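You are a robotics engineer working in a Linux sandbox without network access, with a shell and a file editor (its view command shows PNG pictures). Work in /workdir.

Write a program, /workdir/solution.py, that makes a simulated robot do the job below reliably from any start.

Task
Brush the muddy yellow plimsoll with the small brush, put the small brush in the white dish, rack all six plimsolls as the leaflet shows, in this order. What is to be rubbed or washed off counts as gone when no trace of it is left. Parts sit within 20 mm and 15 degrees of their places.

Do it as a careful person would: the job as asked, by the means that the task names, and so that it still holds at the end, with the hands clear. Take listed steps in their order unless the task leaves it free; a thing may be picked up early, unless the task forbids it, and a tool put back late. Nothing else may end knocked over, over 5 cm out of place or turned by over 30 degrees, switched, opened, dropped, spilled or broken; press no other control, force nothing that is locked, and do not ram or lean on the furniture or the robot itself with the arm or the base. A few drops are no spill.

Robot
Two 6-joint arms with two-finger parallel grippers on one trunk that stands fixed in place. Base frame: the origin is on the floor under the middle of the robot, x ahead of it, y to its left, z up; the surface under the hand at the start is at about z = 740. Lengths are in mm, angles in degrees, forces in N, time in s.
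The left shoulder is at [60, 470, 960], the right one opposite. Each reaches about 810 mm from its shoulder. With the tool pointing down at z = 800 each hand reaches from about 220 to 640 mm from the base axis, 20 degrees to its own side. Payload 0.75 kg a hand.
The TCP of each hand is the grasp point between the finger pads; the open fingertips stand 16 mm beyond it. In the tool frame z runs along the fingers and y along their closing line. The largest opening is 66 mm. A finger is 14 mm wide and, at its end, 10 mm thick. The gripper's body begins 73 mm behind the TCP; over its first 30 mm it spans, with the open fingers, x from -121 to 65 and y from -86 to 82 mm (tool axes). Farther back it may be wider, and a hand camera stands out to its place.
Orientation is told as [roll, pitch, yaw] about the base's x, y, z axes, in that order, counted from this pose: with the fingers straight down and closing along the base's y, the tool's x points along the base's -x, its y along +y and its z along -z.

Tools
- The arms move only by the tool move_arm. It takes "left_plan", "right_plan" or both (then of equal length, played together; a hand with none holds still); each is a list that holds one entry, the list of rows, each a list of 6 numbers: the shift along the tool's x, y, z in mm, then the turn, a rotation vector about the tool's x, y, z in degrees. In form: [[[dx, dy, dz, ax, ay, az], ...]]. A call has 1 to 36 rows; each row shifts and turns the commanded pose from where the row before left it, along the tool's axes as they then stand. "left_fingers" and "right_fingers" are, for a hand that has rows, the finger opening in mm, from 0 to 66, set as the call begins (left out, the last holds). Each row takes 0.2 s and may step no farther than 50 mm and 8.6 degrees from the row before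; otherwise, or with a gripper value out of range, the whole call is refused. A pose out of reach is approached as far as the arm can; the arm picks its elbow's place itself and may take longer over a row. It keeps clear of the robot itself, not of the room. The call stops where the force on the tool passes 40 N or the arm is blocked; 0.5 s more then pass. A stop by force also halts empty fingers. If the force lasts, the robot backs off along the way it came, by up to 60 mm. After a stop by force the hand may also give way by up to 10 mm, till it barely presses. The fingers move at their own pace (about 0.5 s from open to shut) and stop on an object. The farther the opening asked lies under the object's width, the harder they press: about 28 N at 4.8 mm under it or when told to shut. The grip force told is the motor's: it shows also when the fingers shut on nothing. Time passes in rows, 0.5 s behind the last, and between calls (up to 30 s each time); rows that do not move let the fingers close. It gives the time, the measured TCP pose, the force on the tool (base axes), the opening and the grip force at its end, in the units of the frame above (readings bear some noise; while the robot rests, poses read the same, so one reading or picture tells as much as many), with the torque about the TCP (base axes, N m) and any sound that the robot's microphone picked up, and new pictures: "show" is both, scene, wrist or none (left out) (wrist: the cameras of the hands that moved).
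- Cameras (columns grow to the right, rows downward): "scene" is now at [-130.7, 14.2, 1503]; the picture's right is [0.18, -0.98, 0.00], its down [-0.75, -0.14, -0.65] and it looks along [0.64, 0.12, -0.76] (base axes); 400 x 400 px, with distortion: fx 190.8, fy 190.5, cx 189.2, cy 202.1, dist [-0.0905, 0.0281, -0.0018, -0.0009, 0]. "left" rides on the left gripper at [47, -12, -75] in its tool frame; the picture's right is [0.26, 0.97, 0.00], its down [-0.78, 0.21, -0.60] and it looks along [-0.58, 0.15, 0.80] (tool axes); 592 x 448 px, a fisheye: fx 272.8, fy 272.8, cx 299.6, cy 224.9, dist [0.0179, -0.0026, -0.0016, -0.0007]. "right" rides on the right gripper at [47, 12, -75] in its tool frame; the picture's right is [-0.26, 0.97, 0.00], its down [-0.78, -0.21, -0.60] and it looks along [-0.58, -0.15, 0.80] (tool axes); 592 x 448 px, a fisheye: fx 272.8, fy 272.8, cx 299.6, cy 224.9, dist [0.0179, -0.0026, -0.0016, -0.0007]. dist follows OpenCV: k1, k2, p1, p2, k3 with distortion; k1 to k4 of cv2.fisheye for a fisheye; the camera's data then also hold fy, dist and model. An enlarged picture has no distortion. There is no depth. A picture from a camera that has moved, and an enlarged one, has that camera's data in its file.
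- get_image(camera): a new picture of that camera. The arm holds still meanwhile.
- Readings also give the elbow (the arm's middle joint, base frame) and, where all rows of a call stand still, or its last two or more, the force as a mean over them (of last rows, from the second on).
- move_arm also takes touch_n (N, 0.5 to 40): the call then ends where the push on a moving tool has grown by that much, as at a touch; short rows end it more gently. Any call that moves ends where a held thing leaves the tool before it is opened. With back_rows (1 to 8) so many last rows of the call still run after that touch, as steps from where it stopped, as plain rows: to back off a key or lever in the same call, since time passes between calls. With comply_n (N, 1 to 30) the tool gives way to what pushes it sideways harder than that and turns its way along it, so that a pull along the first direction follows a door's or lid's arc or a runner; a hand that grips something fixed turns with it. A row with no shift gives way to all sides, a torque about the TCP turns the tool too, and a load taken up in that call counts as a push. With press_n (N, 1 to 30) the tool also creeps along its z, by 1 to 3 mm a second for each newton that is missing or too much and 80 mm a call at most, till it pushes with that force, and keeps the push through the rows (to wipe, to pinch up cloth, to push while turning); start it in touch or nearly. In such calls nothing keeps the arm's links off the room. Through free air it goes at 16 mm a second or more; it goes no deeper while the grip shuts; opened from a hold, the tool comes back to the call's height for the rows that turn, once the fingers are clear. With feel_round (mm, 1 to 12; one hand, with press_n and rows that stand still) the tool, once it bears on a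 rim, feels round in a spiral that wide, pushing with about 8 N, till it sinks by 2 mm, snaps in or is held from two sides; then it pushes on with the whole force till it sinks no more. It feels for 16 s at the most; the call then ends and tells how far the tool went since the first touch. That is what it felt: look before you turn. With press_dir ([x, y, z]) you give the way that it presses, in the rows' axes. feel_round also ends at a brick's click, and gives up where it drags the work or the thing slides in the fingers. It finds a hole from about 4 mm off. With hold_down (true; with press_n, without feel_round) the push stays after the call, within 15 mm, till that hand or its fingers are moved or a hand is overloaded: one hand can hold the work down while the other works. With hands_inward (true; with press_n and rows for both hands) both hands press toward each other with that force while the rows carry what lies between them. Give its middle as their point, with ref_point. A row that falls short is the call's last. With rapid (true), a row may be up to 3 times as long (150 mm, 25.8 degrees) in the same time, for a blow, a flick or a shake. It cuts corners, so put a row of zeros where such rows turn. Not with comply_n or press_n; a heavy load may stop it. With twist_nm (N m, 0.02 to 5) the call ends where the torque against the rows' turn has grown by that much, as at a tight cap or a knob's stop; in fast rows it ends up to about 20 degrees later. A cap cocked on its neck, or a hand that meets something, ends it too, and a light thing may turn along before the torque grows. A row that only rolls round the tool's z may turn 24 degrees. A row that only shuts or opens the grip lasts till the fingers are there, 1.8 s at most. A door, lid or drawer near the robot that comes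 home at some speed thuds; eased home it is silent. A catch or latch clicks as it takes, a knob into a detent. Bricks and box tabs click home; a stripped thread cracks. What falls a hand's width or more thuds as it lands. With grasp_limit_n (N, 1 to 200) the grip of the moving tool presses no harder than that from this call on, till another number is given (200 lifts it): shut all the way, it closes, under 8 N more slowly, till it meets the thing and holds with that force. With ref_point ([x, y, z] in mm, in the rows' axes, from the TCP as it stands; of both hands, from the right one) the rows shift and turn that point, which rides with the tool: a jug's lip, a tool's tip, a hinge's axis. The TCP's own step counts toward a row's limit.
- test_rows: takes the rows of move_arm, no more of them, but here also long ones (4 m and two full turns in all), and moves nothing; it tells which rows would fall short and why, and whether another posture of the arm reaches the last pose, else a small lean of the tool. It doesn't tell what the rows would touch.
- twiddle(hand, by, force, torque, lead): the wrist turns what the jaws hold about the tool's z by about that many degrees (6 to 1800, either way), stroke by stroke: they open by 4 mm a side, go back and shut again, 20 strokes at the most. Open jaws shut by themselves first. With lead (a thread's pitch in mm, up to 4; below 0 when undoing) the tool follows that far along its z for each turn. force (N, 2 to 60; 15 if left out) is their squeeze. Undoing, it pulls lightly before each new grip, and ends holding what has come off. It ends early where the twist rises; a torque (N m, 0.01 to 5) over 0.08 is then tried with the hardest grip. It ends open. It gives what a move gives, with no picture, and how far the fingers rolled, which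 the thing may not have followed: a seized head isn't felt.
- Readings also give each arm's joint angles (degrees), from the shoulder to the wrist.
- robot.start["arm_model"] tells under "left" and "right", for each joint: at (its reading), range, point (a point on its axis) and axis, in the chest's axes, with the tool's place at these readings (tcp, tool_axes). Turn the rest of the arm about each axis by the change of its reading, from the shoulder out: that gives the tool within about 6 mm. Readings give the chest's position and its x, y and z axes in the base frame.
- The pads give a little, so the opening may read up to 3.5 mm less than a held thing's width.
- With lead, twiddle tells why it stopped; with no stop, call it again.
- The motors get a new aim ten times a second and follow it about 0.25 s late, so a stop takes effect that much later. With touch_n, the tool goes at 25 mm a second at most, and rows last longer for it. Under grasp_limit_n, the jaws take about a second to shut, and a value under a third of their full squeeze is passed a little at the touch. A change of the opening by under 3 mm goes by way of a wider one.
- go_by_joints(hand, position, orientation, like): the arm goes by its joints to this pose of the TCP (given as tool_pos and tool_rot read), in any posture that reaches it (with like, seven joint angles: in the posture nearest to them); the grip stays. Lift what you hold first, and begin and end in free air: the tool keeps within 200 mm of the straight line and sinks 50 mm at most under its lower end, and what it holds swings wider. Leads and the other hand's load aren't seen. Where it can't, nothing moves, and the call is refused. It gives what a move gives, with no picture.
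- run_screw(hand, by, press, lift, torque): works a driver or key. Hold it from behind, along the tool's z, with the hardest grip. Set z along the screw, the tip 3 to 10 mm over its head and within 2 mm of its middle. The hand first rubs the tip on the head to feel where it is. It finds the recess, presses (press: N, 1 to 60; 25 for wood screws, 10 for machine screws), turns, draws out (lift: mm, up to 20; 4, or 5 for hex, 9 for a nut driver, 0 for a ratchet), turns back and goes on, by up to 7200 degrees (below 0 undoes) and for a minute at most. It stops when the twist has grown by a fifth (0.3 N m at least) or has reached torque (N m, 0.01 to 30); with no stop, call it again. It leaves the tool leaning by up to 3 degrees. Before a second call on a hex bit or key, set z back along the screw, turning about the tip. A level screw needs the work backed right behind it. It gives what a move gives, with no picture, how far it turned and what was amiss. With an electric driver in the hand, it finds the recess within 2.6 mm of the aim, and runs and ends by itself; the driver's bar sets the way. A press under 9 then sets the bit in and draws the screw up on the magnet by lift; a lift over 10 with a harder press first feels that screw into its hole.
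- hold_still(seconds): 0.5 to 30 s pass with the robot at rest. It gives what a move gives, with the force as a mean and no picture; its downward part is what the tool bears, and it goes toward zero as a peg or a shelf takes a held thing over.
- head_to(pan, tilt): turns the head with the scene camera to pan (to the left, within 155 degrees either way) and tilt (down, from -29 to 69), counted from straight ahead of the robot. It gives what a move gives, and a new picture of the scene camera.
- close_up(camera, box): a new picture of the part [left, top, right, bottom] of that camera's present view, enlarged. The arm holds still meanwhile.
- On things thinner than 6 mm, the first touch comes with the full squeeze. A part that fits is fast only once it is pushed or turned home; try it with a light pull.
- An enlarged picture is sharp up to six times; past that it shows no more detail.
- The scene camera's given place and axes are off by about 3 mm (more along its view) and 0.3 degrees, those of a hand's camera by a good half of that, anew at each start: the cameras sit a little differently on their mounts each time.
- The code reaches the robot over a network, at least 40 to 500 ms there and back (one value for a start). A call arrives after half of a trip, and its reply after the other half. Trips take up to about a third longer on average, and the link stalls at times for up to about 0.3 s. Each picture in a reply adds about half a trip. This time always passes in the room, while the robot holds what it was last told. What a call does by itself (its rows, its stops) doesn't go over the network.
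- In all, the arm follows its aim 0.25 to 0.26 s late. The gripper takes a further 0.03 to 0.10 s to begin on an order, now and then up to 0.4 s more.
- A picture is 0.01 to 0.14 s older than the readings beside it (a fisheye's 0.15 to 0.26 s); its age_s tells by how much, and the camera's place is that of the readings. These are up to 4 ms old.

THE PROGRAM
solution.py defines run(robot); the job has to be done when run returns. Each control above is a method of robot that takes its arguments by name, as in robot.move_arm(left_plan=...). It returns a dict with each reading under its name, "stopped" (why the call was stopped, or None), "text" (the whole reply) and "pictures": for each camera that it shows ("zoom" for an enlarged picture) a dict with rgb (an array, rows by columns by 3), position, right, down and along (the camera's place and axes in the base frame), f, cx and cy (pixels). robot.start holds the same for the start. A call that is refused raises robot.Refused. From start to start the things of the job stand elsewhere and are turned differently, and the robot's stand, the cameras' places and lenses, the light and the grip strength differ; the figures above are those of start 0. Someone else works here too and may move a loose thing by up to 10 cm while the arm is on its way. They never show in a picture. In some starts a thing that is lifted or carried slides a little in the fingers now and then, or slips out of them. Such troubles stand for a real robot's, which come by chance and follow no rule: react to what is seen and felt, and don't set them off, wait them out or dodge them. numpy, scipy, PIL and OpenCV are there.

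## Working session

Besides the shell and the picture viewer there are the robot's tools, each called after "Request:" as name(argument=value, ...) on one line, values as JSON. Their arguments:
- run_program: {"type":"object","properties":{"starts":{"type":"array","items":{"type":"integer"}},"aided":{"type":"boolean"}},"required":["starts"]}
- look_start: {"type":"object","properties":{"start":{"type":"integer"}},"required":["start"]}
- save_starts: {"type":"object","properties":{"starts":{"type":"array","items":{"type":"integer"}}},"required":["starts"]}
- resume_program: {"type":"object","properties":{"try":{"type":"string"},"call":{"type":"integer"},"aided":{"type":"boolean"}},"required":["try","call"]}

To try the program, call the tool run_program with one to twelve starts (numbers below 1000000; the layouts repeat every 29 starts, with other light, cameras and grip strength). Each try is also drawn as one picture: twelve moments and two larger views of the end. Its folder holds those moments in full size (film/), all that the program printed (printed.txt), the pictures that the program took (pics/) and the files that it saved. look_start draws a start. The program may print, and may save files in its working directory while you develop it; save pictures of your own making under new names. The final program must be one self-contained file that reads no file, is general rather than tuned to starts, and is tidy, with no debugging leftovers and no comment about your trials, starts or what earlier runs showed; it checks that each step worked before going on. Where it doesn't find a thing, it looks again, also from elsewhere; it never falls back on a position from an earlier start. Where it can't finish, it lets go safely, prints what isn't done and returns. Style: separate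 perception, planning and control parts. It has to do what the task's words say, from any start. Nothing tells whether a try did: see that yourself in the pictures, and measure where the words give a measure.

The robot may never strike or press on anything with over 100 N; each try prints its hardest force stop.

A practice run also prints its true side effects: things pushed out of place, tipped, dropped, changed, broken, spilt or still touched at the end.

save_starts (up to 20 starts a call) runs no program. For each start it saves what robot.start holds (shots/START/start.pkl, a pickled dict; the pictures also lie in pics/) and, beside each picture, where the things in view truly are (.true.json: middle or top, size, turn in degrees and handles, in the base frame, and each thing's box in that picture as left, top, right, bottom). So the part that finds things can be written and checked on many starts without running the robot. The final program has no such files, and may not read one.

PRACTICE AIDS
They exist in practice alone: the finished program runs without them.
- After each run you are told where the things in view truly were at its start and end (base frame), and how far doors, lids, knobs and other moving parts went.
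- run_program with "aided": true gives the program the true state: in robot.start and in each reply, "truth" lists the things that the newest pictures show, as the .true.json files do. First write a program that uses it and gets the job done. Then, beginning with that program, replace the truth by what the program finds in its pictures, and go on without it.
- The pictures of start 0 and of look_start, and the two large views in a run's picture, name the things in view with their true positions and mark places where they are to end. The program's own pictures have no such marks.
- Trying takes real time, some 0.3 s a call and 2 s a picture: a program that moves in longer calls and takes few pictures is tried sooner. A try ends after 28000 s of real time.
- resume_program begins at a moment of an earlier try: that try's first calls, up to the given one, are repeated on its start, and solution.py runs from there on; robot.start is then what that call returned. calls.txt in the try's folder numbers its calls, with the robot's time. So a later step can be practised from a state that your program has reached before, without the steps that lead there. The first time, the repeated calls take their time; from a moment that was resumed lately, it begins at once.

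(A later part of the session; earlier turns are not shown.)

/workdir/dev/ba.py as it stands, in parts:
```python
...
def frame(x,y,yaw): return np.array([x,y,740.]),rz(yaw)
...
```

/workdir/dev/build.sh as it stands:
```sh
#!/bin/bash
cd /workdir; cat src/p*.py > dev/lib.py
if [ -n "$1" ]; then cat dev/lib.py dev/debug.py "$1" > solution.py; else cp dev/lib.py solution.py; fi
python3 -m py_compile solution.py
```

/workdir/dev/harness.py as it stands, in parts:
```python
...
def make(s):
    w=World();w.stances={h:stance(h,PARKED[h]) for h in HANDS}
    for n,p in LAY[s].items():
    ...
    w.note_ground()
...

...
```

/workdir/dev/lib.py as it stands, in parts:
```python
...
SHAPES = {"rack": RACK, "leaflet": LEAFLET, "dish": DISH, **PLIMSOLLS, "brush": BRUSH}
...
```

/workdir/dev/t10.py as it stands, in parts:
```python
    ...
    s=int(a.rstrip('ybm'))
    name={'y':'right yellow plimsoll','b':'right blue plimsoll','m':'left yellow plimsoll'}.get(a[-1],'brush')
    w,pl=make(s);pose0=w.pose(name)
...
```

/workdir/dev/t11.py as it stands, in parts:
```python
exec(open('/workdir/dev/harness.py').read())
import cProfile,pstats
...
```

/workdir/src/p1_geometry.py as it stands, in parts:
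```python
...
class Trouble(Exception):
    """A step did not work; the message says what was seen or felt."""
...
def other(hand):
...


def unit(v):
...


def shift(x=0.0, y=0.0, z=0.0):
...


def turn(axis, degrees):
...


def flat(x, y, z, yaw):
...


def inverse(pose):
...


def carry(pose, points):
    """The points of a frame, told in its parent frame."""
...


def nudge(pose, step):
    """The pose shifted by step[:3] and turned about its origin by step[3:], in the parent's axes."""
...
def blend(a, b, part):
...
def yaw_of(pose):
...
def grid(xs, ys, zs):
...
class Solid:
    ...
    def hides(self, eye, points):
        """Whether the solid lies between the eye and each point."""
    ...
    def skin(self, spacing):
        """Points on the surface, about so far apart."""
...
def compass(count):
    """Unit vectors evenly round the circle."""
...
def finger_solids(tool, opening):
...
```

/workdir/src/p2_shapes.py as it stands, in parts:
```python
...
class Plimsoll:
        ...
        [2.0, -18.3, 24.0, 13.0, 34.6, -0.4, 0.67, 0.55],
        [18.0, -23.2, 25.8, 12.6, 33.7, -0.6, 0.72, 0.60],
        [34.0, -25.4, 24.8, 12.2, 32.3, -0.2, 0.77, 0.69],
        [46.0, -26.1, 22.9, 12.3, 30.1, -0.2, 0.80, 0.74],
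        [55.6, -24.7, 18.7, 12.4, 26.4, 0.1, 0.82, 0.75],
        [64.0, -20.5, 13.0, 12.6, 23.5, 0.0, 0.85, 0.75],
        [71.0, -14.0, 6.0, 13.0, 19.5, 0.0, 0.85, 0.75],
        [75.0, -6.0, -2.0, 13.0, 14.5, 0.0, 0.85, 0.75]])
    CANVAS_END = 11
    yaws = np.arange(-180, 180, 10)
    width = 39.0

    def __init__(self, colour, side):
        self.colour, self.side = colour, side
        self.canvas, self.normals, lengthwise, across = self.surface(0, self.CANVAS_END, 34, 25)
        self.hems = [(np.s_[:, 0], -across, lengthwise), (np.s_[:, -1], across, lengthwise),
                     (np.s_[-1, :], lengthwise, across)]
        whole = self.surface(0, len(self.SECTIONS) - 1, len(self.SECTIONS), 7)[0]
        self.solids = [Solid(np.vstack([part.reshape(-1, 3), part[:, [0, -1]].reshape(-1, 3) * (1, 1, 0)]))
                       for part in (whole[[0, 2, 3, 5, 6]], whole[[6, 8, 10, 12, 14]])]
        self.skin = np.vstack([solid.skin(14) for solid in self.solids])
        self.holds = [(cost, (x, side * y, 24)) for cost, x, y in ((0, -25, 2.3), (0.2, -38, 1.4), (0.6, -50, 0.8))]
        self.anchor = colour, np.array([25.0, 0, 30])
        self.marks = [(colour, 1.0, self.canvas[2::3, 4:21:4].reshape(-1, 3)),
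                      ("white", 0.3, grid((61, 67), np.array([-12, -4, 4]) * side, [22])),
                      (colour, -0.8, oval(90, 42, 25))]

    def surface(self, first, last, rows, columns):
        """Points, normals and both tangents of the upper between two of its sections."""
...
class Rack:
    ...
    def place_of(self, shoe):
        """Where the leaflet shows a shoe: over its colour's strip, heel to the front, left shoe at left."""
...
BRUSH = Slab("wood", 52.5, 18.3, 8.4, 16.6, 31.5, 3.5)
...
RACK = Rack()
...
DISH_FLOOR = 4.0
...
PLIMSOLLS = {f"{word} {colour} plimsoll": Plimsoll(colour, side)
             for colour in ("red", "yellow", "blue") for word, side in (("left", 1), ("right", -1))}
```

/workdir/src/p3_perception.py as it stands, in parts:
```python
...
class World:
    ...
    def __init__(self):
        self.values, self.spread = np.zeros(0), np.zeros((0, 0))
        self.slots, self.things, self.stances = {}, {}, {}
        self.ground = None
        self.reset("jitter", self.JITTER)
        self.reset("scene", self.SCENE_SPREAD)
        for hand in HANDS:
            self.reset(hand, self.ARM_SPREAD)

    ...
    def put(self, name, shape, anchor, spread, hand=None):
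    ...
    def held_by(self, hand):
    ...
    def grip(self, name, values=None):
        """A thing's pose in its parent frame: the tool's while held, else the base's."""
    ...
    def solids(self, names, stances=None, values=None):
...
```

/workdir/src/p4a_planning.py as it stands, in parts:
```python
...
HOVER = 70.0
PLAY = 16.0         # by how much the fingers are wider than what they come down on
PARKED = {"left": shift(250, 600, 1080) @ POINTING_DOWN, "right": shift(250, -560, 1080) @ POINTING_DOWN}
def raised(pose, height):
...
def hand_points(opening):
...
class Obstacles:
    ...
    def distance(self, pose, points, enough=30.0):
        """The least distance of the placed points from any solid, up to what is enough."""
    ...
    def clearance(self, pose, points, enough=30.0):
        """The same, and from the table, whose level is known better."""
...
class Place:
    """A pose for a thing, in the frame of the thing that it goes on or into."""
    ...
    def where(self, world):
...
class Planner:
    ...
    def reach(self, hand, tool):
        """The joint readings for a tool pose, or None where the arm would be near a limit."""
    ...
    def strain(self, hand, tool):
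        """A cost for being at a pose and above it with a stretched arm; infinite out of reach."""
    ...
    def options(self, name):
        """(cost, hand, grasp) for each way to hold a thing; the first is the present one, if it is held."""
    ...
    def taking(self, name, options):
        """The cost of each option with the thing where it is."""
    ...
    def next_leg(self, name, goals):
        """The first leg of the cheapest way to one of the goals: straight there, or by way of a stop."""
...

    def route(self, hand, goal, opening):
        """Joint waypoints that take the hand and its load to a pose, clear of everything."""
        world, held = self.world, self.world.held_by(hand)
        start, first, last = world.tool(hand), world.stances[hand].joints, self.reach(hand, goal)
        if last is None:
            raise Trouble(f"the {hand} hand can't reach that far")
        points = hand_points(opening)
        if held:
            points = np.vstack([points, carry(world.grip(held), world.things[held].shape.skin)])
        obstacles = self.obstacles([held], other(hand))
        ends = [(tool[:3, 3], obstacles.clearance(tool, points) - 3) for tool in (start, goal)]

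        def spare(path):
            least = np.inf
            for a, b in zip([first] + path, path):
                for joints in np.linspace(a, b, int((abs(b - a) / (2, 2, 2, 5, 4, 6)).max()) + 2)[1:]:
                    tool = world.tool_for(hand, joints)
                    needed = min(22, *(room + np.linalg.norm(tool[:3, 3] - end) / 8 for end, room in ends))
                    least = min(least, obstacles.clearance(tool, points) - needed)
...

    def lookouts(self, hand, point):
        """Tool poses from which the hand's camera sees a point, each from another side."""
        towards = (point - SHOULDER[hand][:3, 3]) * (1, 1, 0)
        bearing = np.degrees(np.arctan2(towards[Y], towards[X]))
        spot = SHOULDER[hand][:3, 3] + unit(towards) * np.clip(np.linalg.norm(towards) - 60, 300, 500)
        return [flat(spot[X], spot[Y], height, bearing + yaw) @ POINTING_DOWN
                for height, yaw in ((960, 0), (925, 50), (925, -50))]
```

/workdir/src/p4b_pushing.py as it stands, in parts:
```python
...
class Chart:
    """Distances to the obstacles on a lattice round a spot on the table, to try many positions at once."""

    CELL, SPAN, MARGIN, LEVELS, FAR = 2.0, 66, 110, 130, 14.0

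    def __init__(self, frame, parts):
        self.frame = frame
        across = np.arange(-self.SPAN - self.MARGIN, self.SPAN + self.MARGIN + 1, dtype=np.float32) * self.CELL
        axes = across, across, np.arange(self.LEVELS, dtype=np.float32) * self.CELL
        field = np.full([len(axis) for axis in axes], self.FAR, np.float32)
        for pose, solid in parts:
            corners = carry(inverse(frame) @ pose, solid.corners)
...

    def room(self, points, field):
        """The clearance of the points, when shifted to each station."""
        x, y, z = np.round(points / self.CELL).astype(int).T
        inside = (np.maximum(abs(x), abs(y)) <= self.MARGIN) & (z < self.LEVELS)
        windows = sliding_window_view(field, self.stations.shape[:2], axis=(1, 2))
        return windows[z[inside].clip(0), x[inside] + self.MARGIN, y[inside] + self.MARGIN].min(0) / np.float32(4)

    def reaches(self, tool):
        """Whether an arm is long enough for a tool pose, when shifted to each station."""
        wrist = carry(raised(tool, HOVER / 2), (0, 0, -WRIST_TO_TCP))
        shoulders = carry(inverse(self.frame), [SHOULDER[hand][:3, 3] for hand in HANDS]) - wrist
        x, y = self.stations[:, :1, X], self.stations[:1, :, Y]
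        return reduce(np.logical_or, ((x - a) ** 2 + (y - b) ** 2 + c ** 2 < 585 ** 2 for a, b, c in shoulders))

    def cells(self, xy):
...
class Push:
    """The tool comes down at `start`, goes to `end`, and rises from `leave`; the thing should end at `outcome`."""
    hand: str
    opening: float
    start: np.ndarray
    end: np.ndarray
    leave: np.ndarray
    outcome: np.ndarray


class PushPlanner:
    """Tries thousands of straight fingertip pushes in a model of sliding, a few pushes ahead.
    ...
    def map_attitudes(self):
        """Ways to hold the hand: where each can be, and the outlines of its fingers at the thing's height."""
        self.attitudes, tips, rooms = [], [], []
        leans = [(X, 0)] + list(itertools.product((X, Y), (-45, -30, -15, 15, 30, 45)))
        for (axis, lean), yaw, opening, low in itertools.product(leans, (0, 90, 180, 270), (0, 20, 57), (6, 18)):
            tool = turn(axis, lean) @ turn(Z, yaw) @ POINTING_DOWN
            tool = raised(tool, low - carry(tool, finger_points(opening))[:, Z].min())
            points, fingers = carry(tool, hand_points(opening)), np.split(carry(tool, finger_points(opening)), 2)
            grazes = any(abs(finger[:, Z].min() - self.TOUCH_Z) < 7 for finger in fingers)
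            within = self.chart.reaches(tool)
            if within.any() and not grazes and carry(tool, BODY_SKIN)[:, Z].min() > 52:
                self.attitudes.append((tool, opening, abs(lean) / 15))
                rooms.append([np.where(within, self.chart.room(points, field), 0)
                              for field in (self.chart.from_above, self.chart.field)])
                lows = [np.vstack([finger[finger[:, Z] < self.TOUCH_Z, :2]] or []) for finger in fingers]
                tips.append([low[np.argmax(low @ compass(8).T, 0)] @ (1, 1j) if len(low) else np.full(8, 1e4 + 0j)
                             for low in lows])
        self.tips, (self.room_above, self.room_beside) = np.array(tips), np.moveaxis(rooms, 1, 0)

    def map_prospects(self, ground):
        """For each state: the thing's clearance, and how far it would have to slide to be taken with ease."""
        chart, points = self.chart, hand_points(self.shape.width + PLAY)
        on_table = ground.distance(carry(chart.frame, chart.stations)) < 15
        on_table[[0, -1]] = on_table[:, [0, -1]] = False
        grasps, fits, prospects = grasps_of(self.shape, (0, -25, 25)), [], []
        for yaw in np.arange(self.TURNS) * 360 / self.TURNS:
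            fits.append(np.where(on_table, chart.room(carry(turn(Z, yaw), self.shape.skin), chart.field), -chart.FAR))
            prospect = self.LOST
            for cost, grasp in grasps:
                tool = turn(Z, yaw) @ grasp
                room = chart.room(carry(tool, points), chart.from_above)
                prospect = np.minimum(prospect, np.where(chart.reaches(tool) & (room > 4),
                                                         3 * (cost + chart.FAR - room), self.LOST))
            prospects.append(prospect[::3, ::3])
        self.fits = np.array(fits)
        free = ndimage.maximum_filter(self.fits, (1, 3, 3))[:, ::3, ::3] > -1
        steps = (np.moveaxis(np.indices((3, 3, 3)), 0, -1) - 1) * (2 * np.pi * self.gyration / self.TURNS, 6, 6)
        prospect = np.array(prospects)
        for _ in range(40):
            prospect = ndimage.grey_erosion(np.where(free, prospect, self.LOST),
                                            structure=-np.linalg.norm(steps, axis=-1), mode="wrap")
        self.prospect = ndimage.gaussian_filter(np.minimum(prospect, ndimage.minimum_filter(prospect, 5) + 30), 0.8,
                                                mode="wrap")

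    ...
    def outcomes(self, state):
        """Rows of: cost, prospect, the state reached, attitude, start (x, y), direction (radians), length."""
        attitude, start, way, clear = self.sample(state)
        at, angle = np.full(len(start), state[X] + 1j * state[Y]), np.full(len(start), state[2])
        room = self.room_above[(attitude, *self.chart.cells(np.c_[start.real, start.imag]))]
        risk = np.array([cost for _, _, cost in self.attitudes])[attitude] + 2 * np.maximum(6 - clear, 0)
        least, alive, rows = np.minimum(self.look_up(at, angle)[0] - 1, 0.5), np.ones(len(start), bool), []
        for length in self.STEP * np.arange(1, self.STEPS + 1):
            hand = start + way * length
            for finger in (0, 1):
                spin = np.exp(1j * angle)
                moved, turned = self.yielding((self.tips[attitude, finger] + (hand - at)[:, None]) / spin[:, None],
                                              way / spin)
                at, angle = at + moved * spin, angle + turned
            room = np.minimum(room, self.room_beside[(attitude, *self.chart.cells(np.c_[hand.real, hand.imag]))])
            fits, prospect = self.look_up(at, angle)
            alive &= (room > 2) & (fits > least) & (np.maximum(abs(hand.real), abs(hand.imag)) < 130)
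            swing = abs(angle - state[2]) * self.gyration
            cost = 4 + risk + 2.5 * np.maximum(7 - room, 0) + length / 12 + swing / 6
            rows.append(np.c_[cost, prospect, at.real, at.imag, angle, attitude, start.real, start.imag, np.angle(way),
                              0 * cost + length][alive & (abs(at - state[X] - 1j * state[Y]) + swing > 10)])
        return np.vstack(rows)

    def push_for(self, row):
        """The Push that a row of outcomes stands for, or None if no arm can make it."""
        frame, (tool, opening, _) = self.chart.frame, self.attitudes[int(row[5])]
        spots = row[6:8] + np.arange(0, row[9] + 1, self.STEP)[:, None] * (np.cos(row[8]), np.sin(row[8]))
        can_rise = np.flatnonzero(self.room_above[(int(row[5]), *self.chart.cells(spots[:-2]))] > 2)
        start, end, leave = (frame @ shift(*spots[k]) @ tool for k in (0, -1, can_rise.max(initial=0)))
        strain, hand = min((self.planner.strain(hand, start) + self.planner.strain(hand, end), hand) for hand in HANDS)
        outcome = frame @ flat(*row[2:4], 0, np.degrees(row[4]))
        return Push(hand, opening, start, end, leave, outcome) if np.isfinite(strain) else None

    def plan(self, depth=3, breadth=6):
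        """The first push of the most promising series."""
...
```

```bash
cd /workdir && python3 - <<'E'
p='src/p4b_pushing.py'; s=open(p).read()
s=s.replace('''    def room(self, points, field):
        """The clearance of the points, when shifted to each station."""
''','''    def room(self, points, field, every=1):
        """The clearance of the points, when shifted to each station, or to every few."""
''')
s=s.replace("axis=(1, 2))\n        return windows[","axis=(1, 2))[..., ::every, ::every]\n        return windows[")
s=s.replace('''    def reaches(self, tool):
        """Whether an arm is long enough for a tool pose, when shifted to each station."""
''','''    def spare_reach(self, tool, every=1):
        """By how much the nearer arm is long enough for a tool pose, when shifted to each station."""
''')
s=s.replace('''        x, y = self.stations[:, :1, X], self.stations[:1, :, Y]
        return reduce(np.logical_or, ((x - a) ** 2 + (y - b) ** 2 + c ** 2 < 585 ** 2 for a, b, c in shoulders))
''','''        x, y = self.stations[::every, :1, X], self.stations[:1, ::every, Y]
        return self.ARM - np.sqrt(np.minimum(*((x - a) ** 2 + (y - b) ** 2 + c ** 2 for a, b, c in shoulders)))
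''')
s=s.replace("CELL, SPAN, MARGIN, LEVELS, FAR = 2.0, 66, 110, 130, 14.0","CELL, SPAN, MARGIN, LEVELS, FAR, ARM = 2.0, 66, 110, 130, 14.0, 590.0")
s=s.replace("within = self.chart.reaches(tool)","within = self.chart.spare_reach(tool) > 0")
s=s.replace('''                room = chart.room(carry(tool, points), chart.from_above)
                prospect = np.minimum(prospect, np.where(chart.reaches(tool) & (room > 4),
                                                         3 * (cost + chart.FAR - room), self.LOST))
            prospects.append(prospect[::3, ::3])
''','''                room, spare = chart.room(carry(tool, points), chart.from_above, 3), chart.spare_reach(tool, 3)
                effort = 3 * (cost + chart.FAR - room) + np.maximum(30 - spare, 0) / 3
                prospect = np.minimum(prospect, np.where((spare > 0) & (room > 4), effort, self.LOST))
            prospects.append(prospect)
''')
s=s.replace('''    """The tool comes down at `start`, goes to `end`, and rises from `leave`; the thing should end at `outcome`."""''','''    """The tool comes down at `start` and goes straight to `end`; the thing should then be at `outcome`."""''')
s=s.replace("    leave: np.ndarray\n","")
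s=s.replace('''        spots = row[6:8] + np.arange(0, row[9] + 1, self.STEP)[:, None] * (np.cos(row[8]), np.sin(row[8]))
        can_rise = np.flatnonzero(self.room_above[(int(row[5]), *self.chart.cells(spots[:-2]))] > 2)
        start, end, leave = (frame @ shift(*spots[k]) @ tool for k in (0, -1, can_rise.max(initial=0)))
''','''        start, end = frame @ shift(*row[6:8]) @ tool, frame @ shift(*row[8:10]) @ tool
''')
s=s.replace("Push(hand, opening, start, end, leave, outcome)","Push(hand, opening, start, end, outcome)")
s=s.replace('''start.real, start.imag, np.angle(way),
                              0 * cost + length][alive''','''start.real, start.imag,
                              hand.real, hand.imag][alive''')
s=s.replace('"""Rows of: cost, prospect, the state reached, attitude, start (x, y), direction (radians), length."""','"""Rows of: cost, prospect, the state reached, attitude, and the hand\'s first and last x and y."""')
s=s.replace("lows = [np.vstack([finger[finger[:, Z] < self.TOUCH_Z, :2]] or []) for finger in fingers]","lows = [finger[finger[:, Z] < self.TOUCH_Z, :2] for finger in fingers]")
open(p,'w').write(s)

p='src/p4a_planning.py'; s=open(p).read()
s=s.replace('''    def route(self, hand, goal, opening):
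        """Joint waypoints that take the hand and its load to a pose, clear of everything."""
        world, held = self.world, self.world.held_by(hand)
        start, first, last = world.tool(hand), world.stances[hand].joints, self.reach(hand, goal)
        if last is None:
            raise Trouble(f"the {hand} hand can't reach that far")
        points = hand_points(opening)
        if held:
            points = np.vstack([points, carry(world.grip(held), world.things[held].shape.skin)])
        obstacles = self.obstacles([held], other(hand))
''','''    def bulk(self, hand, opening):
        """Points on a hand and its load, in the tool's frame."""
        held = self.world.held_by(hand)
        load = [carry(self.world.grip(held), self.world.things[held].shape.skin)] if held else []
        return np.vstack([hand_points(opening), *load])

    def way_up(self, hand, but=()):
        """The nearest pose that the hand and its load can slide to and rise from; None if there is none."""
        tool, points = self.world.tool(hand), self.bulk(hand, self.world.stances[hand].opening)
        obstacles = self.obstacles([self.world.held_by(hand), *but])
        snug = min(obstacles.distance(tool, points), 2) - 2
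        offsets = np.unique(np.r_[-24:25:6, -132:133:12])
        for x, y, yaw in sorted(grid(offsets, offsets, np.arange(-80, 81, 20)), key=np.linalg.norm):
            aside = nudge(tool, np.array([x, y, 0, 0, 0, yaw]))
            parts = np.linspace(0, 1, int(np.linalg.norm((x, y, yaw)) / 5) + 2)[1:]
            if (all(obstacles.distance(raised(aside, height), points, 4) > 2 for height in (24, 8, 16, 34, 46, 60))
                    and np.isfinite(self.strain(hand, aside))
                    and all(obstacles.distance(blend(tool, aside, part), points, 4) > snug for part in parts)):
                return aside
        return None

    def route(self, hand, goal, opening):
        """Joint waypoints that take the hand and its load to a pose, clear of everything."""
        world = self.world
        start, first, last = world.tool(hand), world.stances[hand].joints, self.reach(hand, goal)
        if last is None:
            raise Trouble(f"the {hand} hand can't reach that far")
        points, obstacles = self.bulk(hand, opening), self.obstacles([world.held_by(hand)], other(hand))
''')
s=s.replace('''    def lookouts(self, hand, point):''','''    # ---- looking

    def lookouts(self, hand, point):''')
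s=s.rstrip('\n')+'''

    def viewpoint(self, hand, name, points):
        """A tool pose near the present one from which the hand's camera looks down on points of a thing."""
        world, opening = self.world, self.world.stances[hand].opening
        tool, points, best = world.tool(hand), carry(world.pose(name), points), (np.inf, None)
        held = world.held_by(hand)
        own = finger_solids(np.eye(4), opening) + [(world.grip(held), s) for s in world.things[held].shape.solids]
        others = world.solids(set(world.things) - {name, held})
        for x, y, z in grid(np.arange(-100, 101, 25), np.arange(-100, 101, 25), (0, 35)):
            pose = shift(x, y, z) @ tool
            camera = pose @ world.mounts[hand]
            sight = unit(points.mean(0) - camera[:3, 3])
            cost = 2 + sight[Z] - sight @ camera[:3, Z] + np.hypot(x, y) / 1000
            rim = np.vstack([points + 12 * np.r_[side, 0] for side in compass(4)])
            if cost < best[0] and self.reach(hand, pose) is not None and not any(
                    solid.hides(carry(inverse(place), camera[:3, 3]), carry(inverse(place), rim)).any()
                    for place, solid in others + [(pose @ place, solid) for place, solid in own]):
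                best = cost, pose
        if best[1] is None:
            raise Trouble(f"the {hand} camera can't get a clear view of the {name}")
        return best[1]

    # ---- brushing

    def brushing_places(self, name, slope, roll, bearings):
        """Places for the brush flat on a shoe's toe, where its strokes stay clear of all else."""
        shoe, obstacles = self.world.things[name].shape, self.obstacles([name, "brush"])
        tilt = turn(Y, slope) @ turn(X, roll)
        height = ((shoe.toe - shoe.TOE_MIDDLE) @ tilt[:3, Z]).max()
        places = [Place(name, shift(*shoe.TOE_MIDDLE) @ tilt @ flat(0, 0, height, bearing),
                        abs(np.cos(np.radians(bearing))), STROKE) for bearing in bearings]
        return [place for place in places if all(
            obstacles.clearance(place.where(self.world) @ shift(end, 0, -3), BRUSH.skin) > 6
            for end in (-STROKE, 0, STROKE))]

'''
s=s.replace('''PLAY = 16.0 ''','''STROKE = 17.0       # how far the brush goes to either side
PLAY = 16.0 ''')
open(p,'w').write(s)

p='src/p2_shapes.py'; s=open(p).read()
s=s.replace('''    CANVAS_END = 11
''','''    CANVAS_END, TOE_MIDDLE = 11, np.array([52.0, 0, 28])
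''')
s=s.replace('''        self.skin = np.vstack([solid.skin(14) for solid in self.solids])
''','''        self.skin = np.vstack([solid.skin(14) for solid in self.solids])
        self.toe = self.surface(9, 13, 40, 61)[0].reshape(-1, 3)
''')
open(p,'w').write(s)
p='src/p3_perception.py'; s=open(p).read()
s=s.replace("        self.ground = None\n","        self.ground, self.mounts = None, {}\n")
open(p,'w').write(s)
E
./dev/build.sh && cat > dev/t12.py <<'E'
exec(open('/workdir/dev/harness.py').read())
M='left yellow plimsoll'
def bring(w,pl,name,goals,log):
    for k in range(8):
        t0=time.time()
        c=pl.taking(name,pl.options(name)).min()
        if c>5:
            p=PushPlanner(pl,name).plan()
            log.append(f'PUSH({name},{c:.1f},{time.time()-t0:.0f}s)')
            if p: w.put(name,SHAPES[name],p.outcome,w.SET_DOWN);continue
        g=goals()
        if not g: log.append('NOGOAL');return
        leg=pl.next_leg(name,g)
        q=leg.place.where(w)
        log.append(f"{''.join(x[0] for x in name.split())}:{leg.hand[0]}{leg.cost:.1f}"+('' if leg.final else f"@({q[0,3]:.0f},{q[1,3]:.0f},{q[2,3]-740:.0f},{yaw_of(q):.0f})")+(f'[{time.time()-t0:.0f}s]' if time.time()-t0>3 else '')+(f' x{leg.grasp[0,3]:.0f} b{yaw_of(leg.place.pose):.0f} n{len(g)}' if leg.place.stroke else ''))
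        if not np.isfinite(leg.cost): log.append('FAIL');return
        if leg.place.stroke: return leg
        w.put(name,SHAPES[name],q,w.SET_DOWN)
        if leg.final: return leg
    log.append('FAIL')
import builtins;_p=print
def print(*a,**k): pass
for s in map(int,sys.argv[1:]):
    w,pl=make(s);log=[]
    leg=bring(w,pl,'brush',lambda:pl.brushing_places(M,15,0,np.arange(-180,180,15)),log)
    if leg: w.put('brush',BRUSH,inverse(leg.grasp),w.IN_HAND,leg.hand)
    bring(w,pl,'brush',lambda:[Place('dish',flat(0,0,DISH_FLOOR,a)) for a in (0,180)],log)
    for n,sh in PLIMSOLLS.items(): bring(w,pl,n,lambda:[Place('rack',RACK.place_of(sh))],log)
    _p(s,*log,flush=True)
E
export OMP_NUM_THREADS=1; (python3 dev/t12.py 0 1 2 4 6 7 9 10 11 12 13 14 15 > /tmp/a.txt 2>&1 &) ; timeout 570 python3 dev/t12.py 16 17 18 19 20 21 22 23 24 25 26 27 28 > /tmp/b.txt 2>&1; cat /tmp/a.txt /tmp/b.txt
```

```text
0 PUSH(brush,inf,15s) b:r1.2[16s] x-15 b-90 n24 b:r3.7@(350,-50,0,0)[4s] b:r0.1 lrp:r3.8@(350,-75,0,-23)[5s] lrp:l0.4 rrp:l1.0 lyp:l0.2 ryp:l1.0 lbp:l1.0 rbp:l5.0@(350,0,0,-23)[6s] rbp:r1.9
1 b:r7.9@(425,-150,0,0)[26s] b:r1.4[18s] x15 b90 n24 b:r0.4 lrp:r3.8@(350,-75,0,-45)[5s] lrp:l0.4 rrp:l0.9 lyp:l0.2 ryp:l0.9 lbp:l0.9 rbp:l5.2@(375,0,0,90)[7s] rbp:r2.1
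2 b:r4.1@(325,-50,0,-180)[13s] b:l0.9[9s] x0 b46 n14 b:l3.3@(325,-50,0,-180)[5s] b:r0.0 lrp:r3.8@(350,-75,0,-23)[6s] lrp:l0.4 rrp:l1.0 lyp:l0.2 ryp:l1.0 lbp:l1.1 rbp:l4.9@(350,0,0,-23)[6s] rbp:r1.9
4 b:r13.7@(325,0,0,-180)[21s] b:l4.7[8s] x30 b31 n10 b:l9.7@(325,0,0,-180)[44s] b:r3.8 lrp:l0.4 rrp:l3.5 lyp:l0.2 ryp:l0.5 lbp:l0.9 rbp:l2.2
6 PUSH(brush,inf,17s) b:r2.5[15s] x-30 b-90 n24 b:r0.0 lrp:l0.5 PUSH(right red plimsoll,6.0,11s) rrp:l0.4 lyp:l0.2 ryp:l0.7 lbp:l0.2 rbp:l1.1
7 PUSH(brush,6.2,17s) b:r2.3[14s] x0 b-90 n24 b:r0.0 lrp:r4.4@(350,-100,0,-23)[6s] lrp:l0.9 rrp:l0.6 lyp:l0.5 ryp:l0.5 lbp:l1.2 rbp:l5.0@(350,0,0,-23)[6s] rbp:r1.9
9 b:r4.1[17s] x-30 b-90 n24 b:r0.3 lrp:r4.4@(350,-100,0,-23)[7s] lrp:l0.9 rrp:l0.6 lyp:l0.2 ryp:l0.5 lbp:l1.5 rbp:l2.2
10 PUSH(brush,inf,17s) b:r0.9[18s] x0 b-90 n24 b:r0.0 lrp:r3.9@(325,-100,0,-45)[6s] lrp:l0.4 rrp:l2.5 lyp:l0.2 ryp:l0.5 lbp:l1.7 rbp:l2.5
11 b:r6.3[22s] x40 b-90 n24 b:r0.0 lrp:r4.9@(300,-150,0,-45)[10s] lrp:l1.2 rrp:l0.8 lyp:l0.2 ryp:l0.6 lbp:l1.8 rbp:l3.7@(250,0,0,-90)[6s] rbp:r0.4
12 b:r1.8[19s] x30 b-75 n18 b:r0.0 lrp:r7.1@(325,-200,0,-68)[17s] lrp:l2.6 rrp:l0.5 lyp:l0.2 ryp:l4.4@(300,0,0,-180)[6s] ryp:l1.2 lbp:r0.2 rbp:l3.4@(250,0,0,-90)[7s] rbp:r0.2
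16 PUSH(brush,inf,16s) b:r2.9[9s] x-15 b-119 n14 b:r0.0 lrp:r4.2@(350,-50,0,-23)[5s] lrp:l0.5 PUSH(right red plimsoll,6.5,12s) rrp:l0.2 lyp:l0.2 ryp:l0.5 lbp:l1.1 rbp:l4.9@(350,0,0,-23)[7s] rbp:r1.9
17 PUSH(brush,8.3,17s) b:r1.6[15s] x-15 b-90 n24 b:r0.1 lrp:r4.8@(375,-125,0,-45)[13s] lrp:l1.2 rrp:l0.7 lyp:l0.4 ryp:l0.5 lbp:l1.5 rbp:l5.1@(350,0,0,-23)[6s] rbp:r1.9
18 PUSH(brush,inf,20s) b:r6.6[42s] x-40 b-90 n16 b:r0.0 lrp:r4.4@(350,-75,0,0)[6s] lrp:l0.9 rrp:l0.6 lyp:l0.8 ryp:l0.5 lbp:l1.6 rbp:l5.1@(350,0,0,-23)[6s] rbp:r1.9
19 b:r10.6@(475,-200,0,-68)[40s] b:r1.4[8s] x0 b46 n10 b:r0.0 lrp:r4.5@(325,-125,0,-45)[6s] lrp:l0.8 rrp:l0.7 lyp:l0.2 ryp:l0.5 lbp:l1.0 rbp:l3.6@(275,0,0,-112)[6s] rbp:r0.4
20 PUSH(brush,inf,15s) b:r2.7[13s] x-15 b-90 n24 b:r0.1 lrp:r3.5@(325,-25,0,-45)[5s] lrp:l0.4 rrp:l0.6 lyp:l0.2 ryp:l1.0 lbp:l4.7 rbp:l5.1@(350,0,0,-23)[7s] rbp:r1.9
21 b:r2.6[16s] x-30 b-90 n24 b:r0.3 lrp:r3.8@(350,-25,0,-158)[5s] lrp:l0.6 rrp:l0.6 lyp:l0.2 ryp:l0.9 lbp:l0.9 rbp:l3.2
22 b:r1.9[12s] x-15 b-90 n20 b:r0.0 lrp:r4.4@(350,-100,0,-23)[6s] lrp:l0.9 rrp:l0.6 lyp:l0.2 ryp:l0.5 lbp:l3.6@(300,0,0,-90)[5s] lbp:l0.5 rbp:l5.1@(350,0,0,-23)[6s] rbp:r1.9
23 b:r5.0[21s] x-40 b105 n24 b:r0.0 lrp:r8.2@(482,-25,63,0)[13s] lrp:l2.1 rrp:l0.6 lyp:l0.7 ryp:l4.5@(250,0,0,-90)[6s] ryp:l0.8 lbp:r0.2 rbp:l3.3@(250,0,0,-90)[7s] rbp:r0.2
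24 PUSH(brush,inf,18s) b:r1.7[12s] x0 b-134 n14 b:r0.0 lrp:l1.5 rrp:l0.6 lyp:l0.2 ryp:l0.9 lbp:l0.9 rbp:l2.6
25 PUSH(brush,inf,17s) b:r1.4[10s] x15 b75 n12 b:r0.6 lrp:r4.4@(275,-125,0,-68)[7s] lrp:l0.8 rrp:l0.7 lyp:l0.3 ryp:l0.5 lbp:l1.9 rbp:l3.6@(275,0,0,-112)[6s] rbp:r0.4
26 b:r5.5@(500,-150,0,-180)[26s] b:r1.5[14s] x15 b90 n24 b:r0.0 lrp:r4.7@(350,-125,0,-45)[6s] lrp:l1.1 rrp:l2.1 lyp:l0.2 ryp:l0.5 lbp:r3.5@(300,0,0,-90)[4s] lbp:l0.5 rbp:l5.0@(350,0,0,-23)[5s] rbp:r1.9
```

```bash
cd /workdir && cat /tmp/a.txt | tail -4; cat > dev/t13.py <<'E'
exec(open('/workdir/dev/harness.py').read())
im=cv2.imread('dev/toe_ref.png')[:,:,::-1].astype(np.float32)
out=[]
for k in range(5):
    t=im[:,464*k:464*(k+1)]
    t=cv2.GaussianBlur(cv2.medianBlur(t.astype(np.uint8),15).astype(np.float32),(0,0),6)+4
    rg=np.log(t[...,0]/t[...,1]); bg=t[...,2]/t[...,1]
    xs,ys=np.meshgrid(np.arange(20,78,1/8),np.arange(29,-29,-1/8))
    can=(xs>34)&(xs<53)&(abs(ys+1)<18); cap=(xs>58.5)&(((xs-55)/14)**2+((ys+4)/14)**2<1)
    print(k,*[f"{np.percentile(a[m],98)-np.percentile(a[m],25):.3f}" for m in (can,cap) for a in (rg,bg,-bg,-np.log(t[...,1]))])
    o=np.zeros_like(rg)
    for m in (can,cap): o[m]=rg[m]-np.percentile(rg[m],25)
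    o2=np.zeros_like(rg)
    for m,s in ((can,1),(cap,-1)): o2[m]=s*bg[m]-np.percentile(s*bg[m],25)
    out.append(np.vstack([np.clip(128+o*1500,0,255),np.clip(128+o2*1000,0,255)])[::2,::2])
cv2.imwrite('dev/m.png',np.hstack(out))
E
python3 dev/t13.py
```

```text
9 b:r4.1[17s] x-30 b-90 n24 b:r0.3 lrp:r4.4@(350,-100,0,-23)[7s] lrp:l0.9 rrp:l0.6 lyp:l0.2 ryp:l0.5 lbp:l1.5 rbp:l2.2
10 PUSH(brush,inf,17s) b:r0.9[18s] x0 b-90 n24 b:r0.0 lrp:r3.9@(325,-100,0,-45)[6s] lrp:l0.4 rrp:l2.5 lyp:l0.2 ryp:l0.5 lbp:l1.7 rbp:l2.5
11 b:r6.3[22s] x40 b-90 n24 b:r0.0 lrp:r4.9@(300,-150,0,-45)[10s] lrp:l1.2 rrp:l0.8 lyp:l0.2 ryp:l0.6 lbp:l1.8 rbp:l3.7@(250,0,0,-90)[6s] rbp:r0.4
12 b:r1.8[19s] x30 b-75 n18 b:r0.0 lrp:r7.1@(325,-200,0,-68)[17s] lrp:l2.6 rrp:l0.5 lyp:l0.2 ryp:l4.4@(300,0,0,-180)[6s] ryp:l1.2 lbp:r0.2 rbp:l3.4@(250,0,0,-90)[7s] rbp:r0.2
0 0.060 0.196 0.118 0.475 0.064 0.022 0.064 0.369
1 0.061 0.196 0.119 0.476 0.061 0.021 0.064 0.363
2 0.055 0.171 0.105 0.420 0.049 0.018 0.054 0.313
3 0.037 0.149 0.071 0.275 0.023 0.011 0.025 0.204
4 0.038 0.151 0.051 0.215 0.005 0.003 0.004 0.116[ WARN:0@2.175] global loadsave.cpp:1063 imwrite_ Unsupported depth image for selected encoder is fallbacked to CV_8U.
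```

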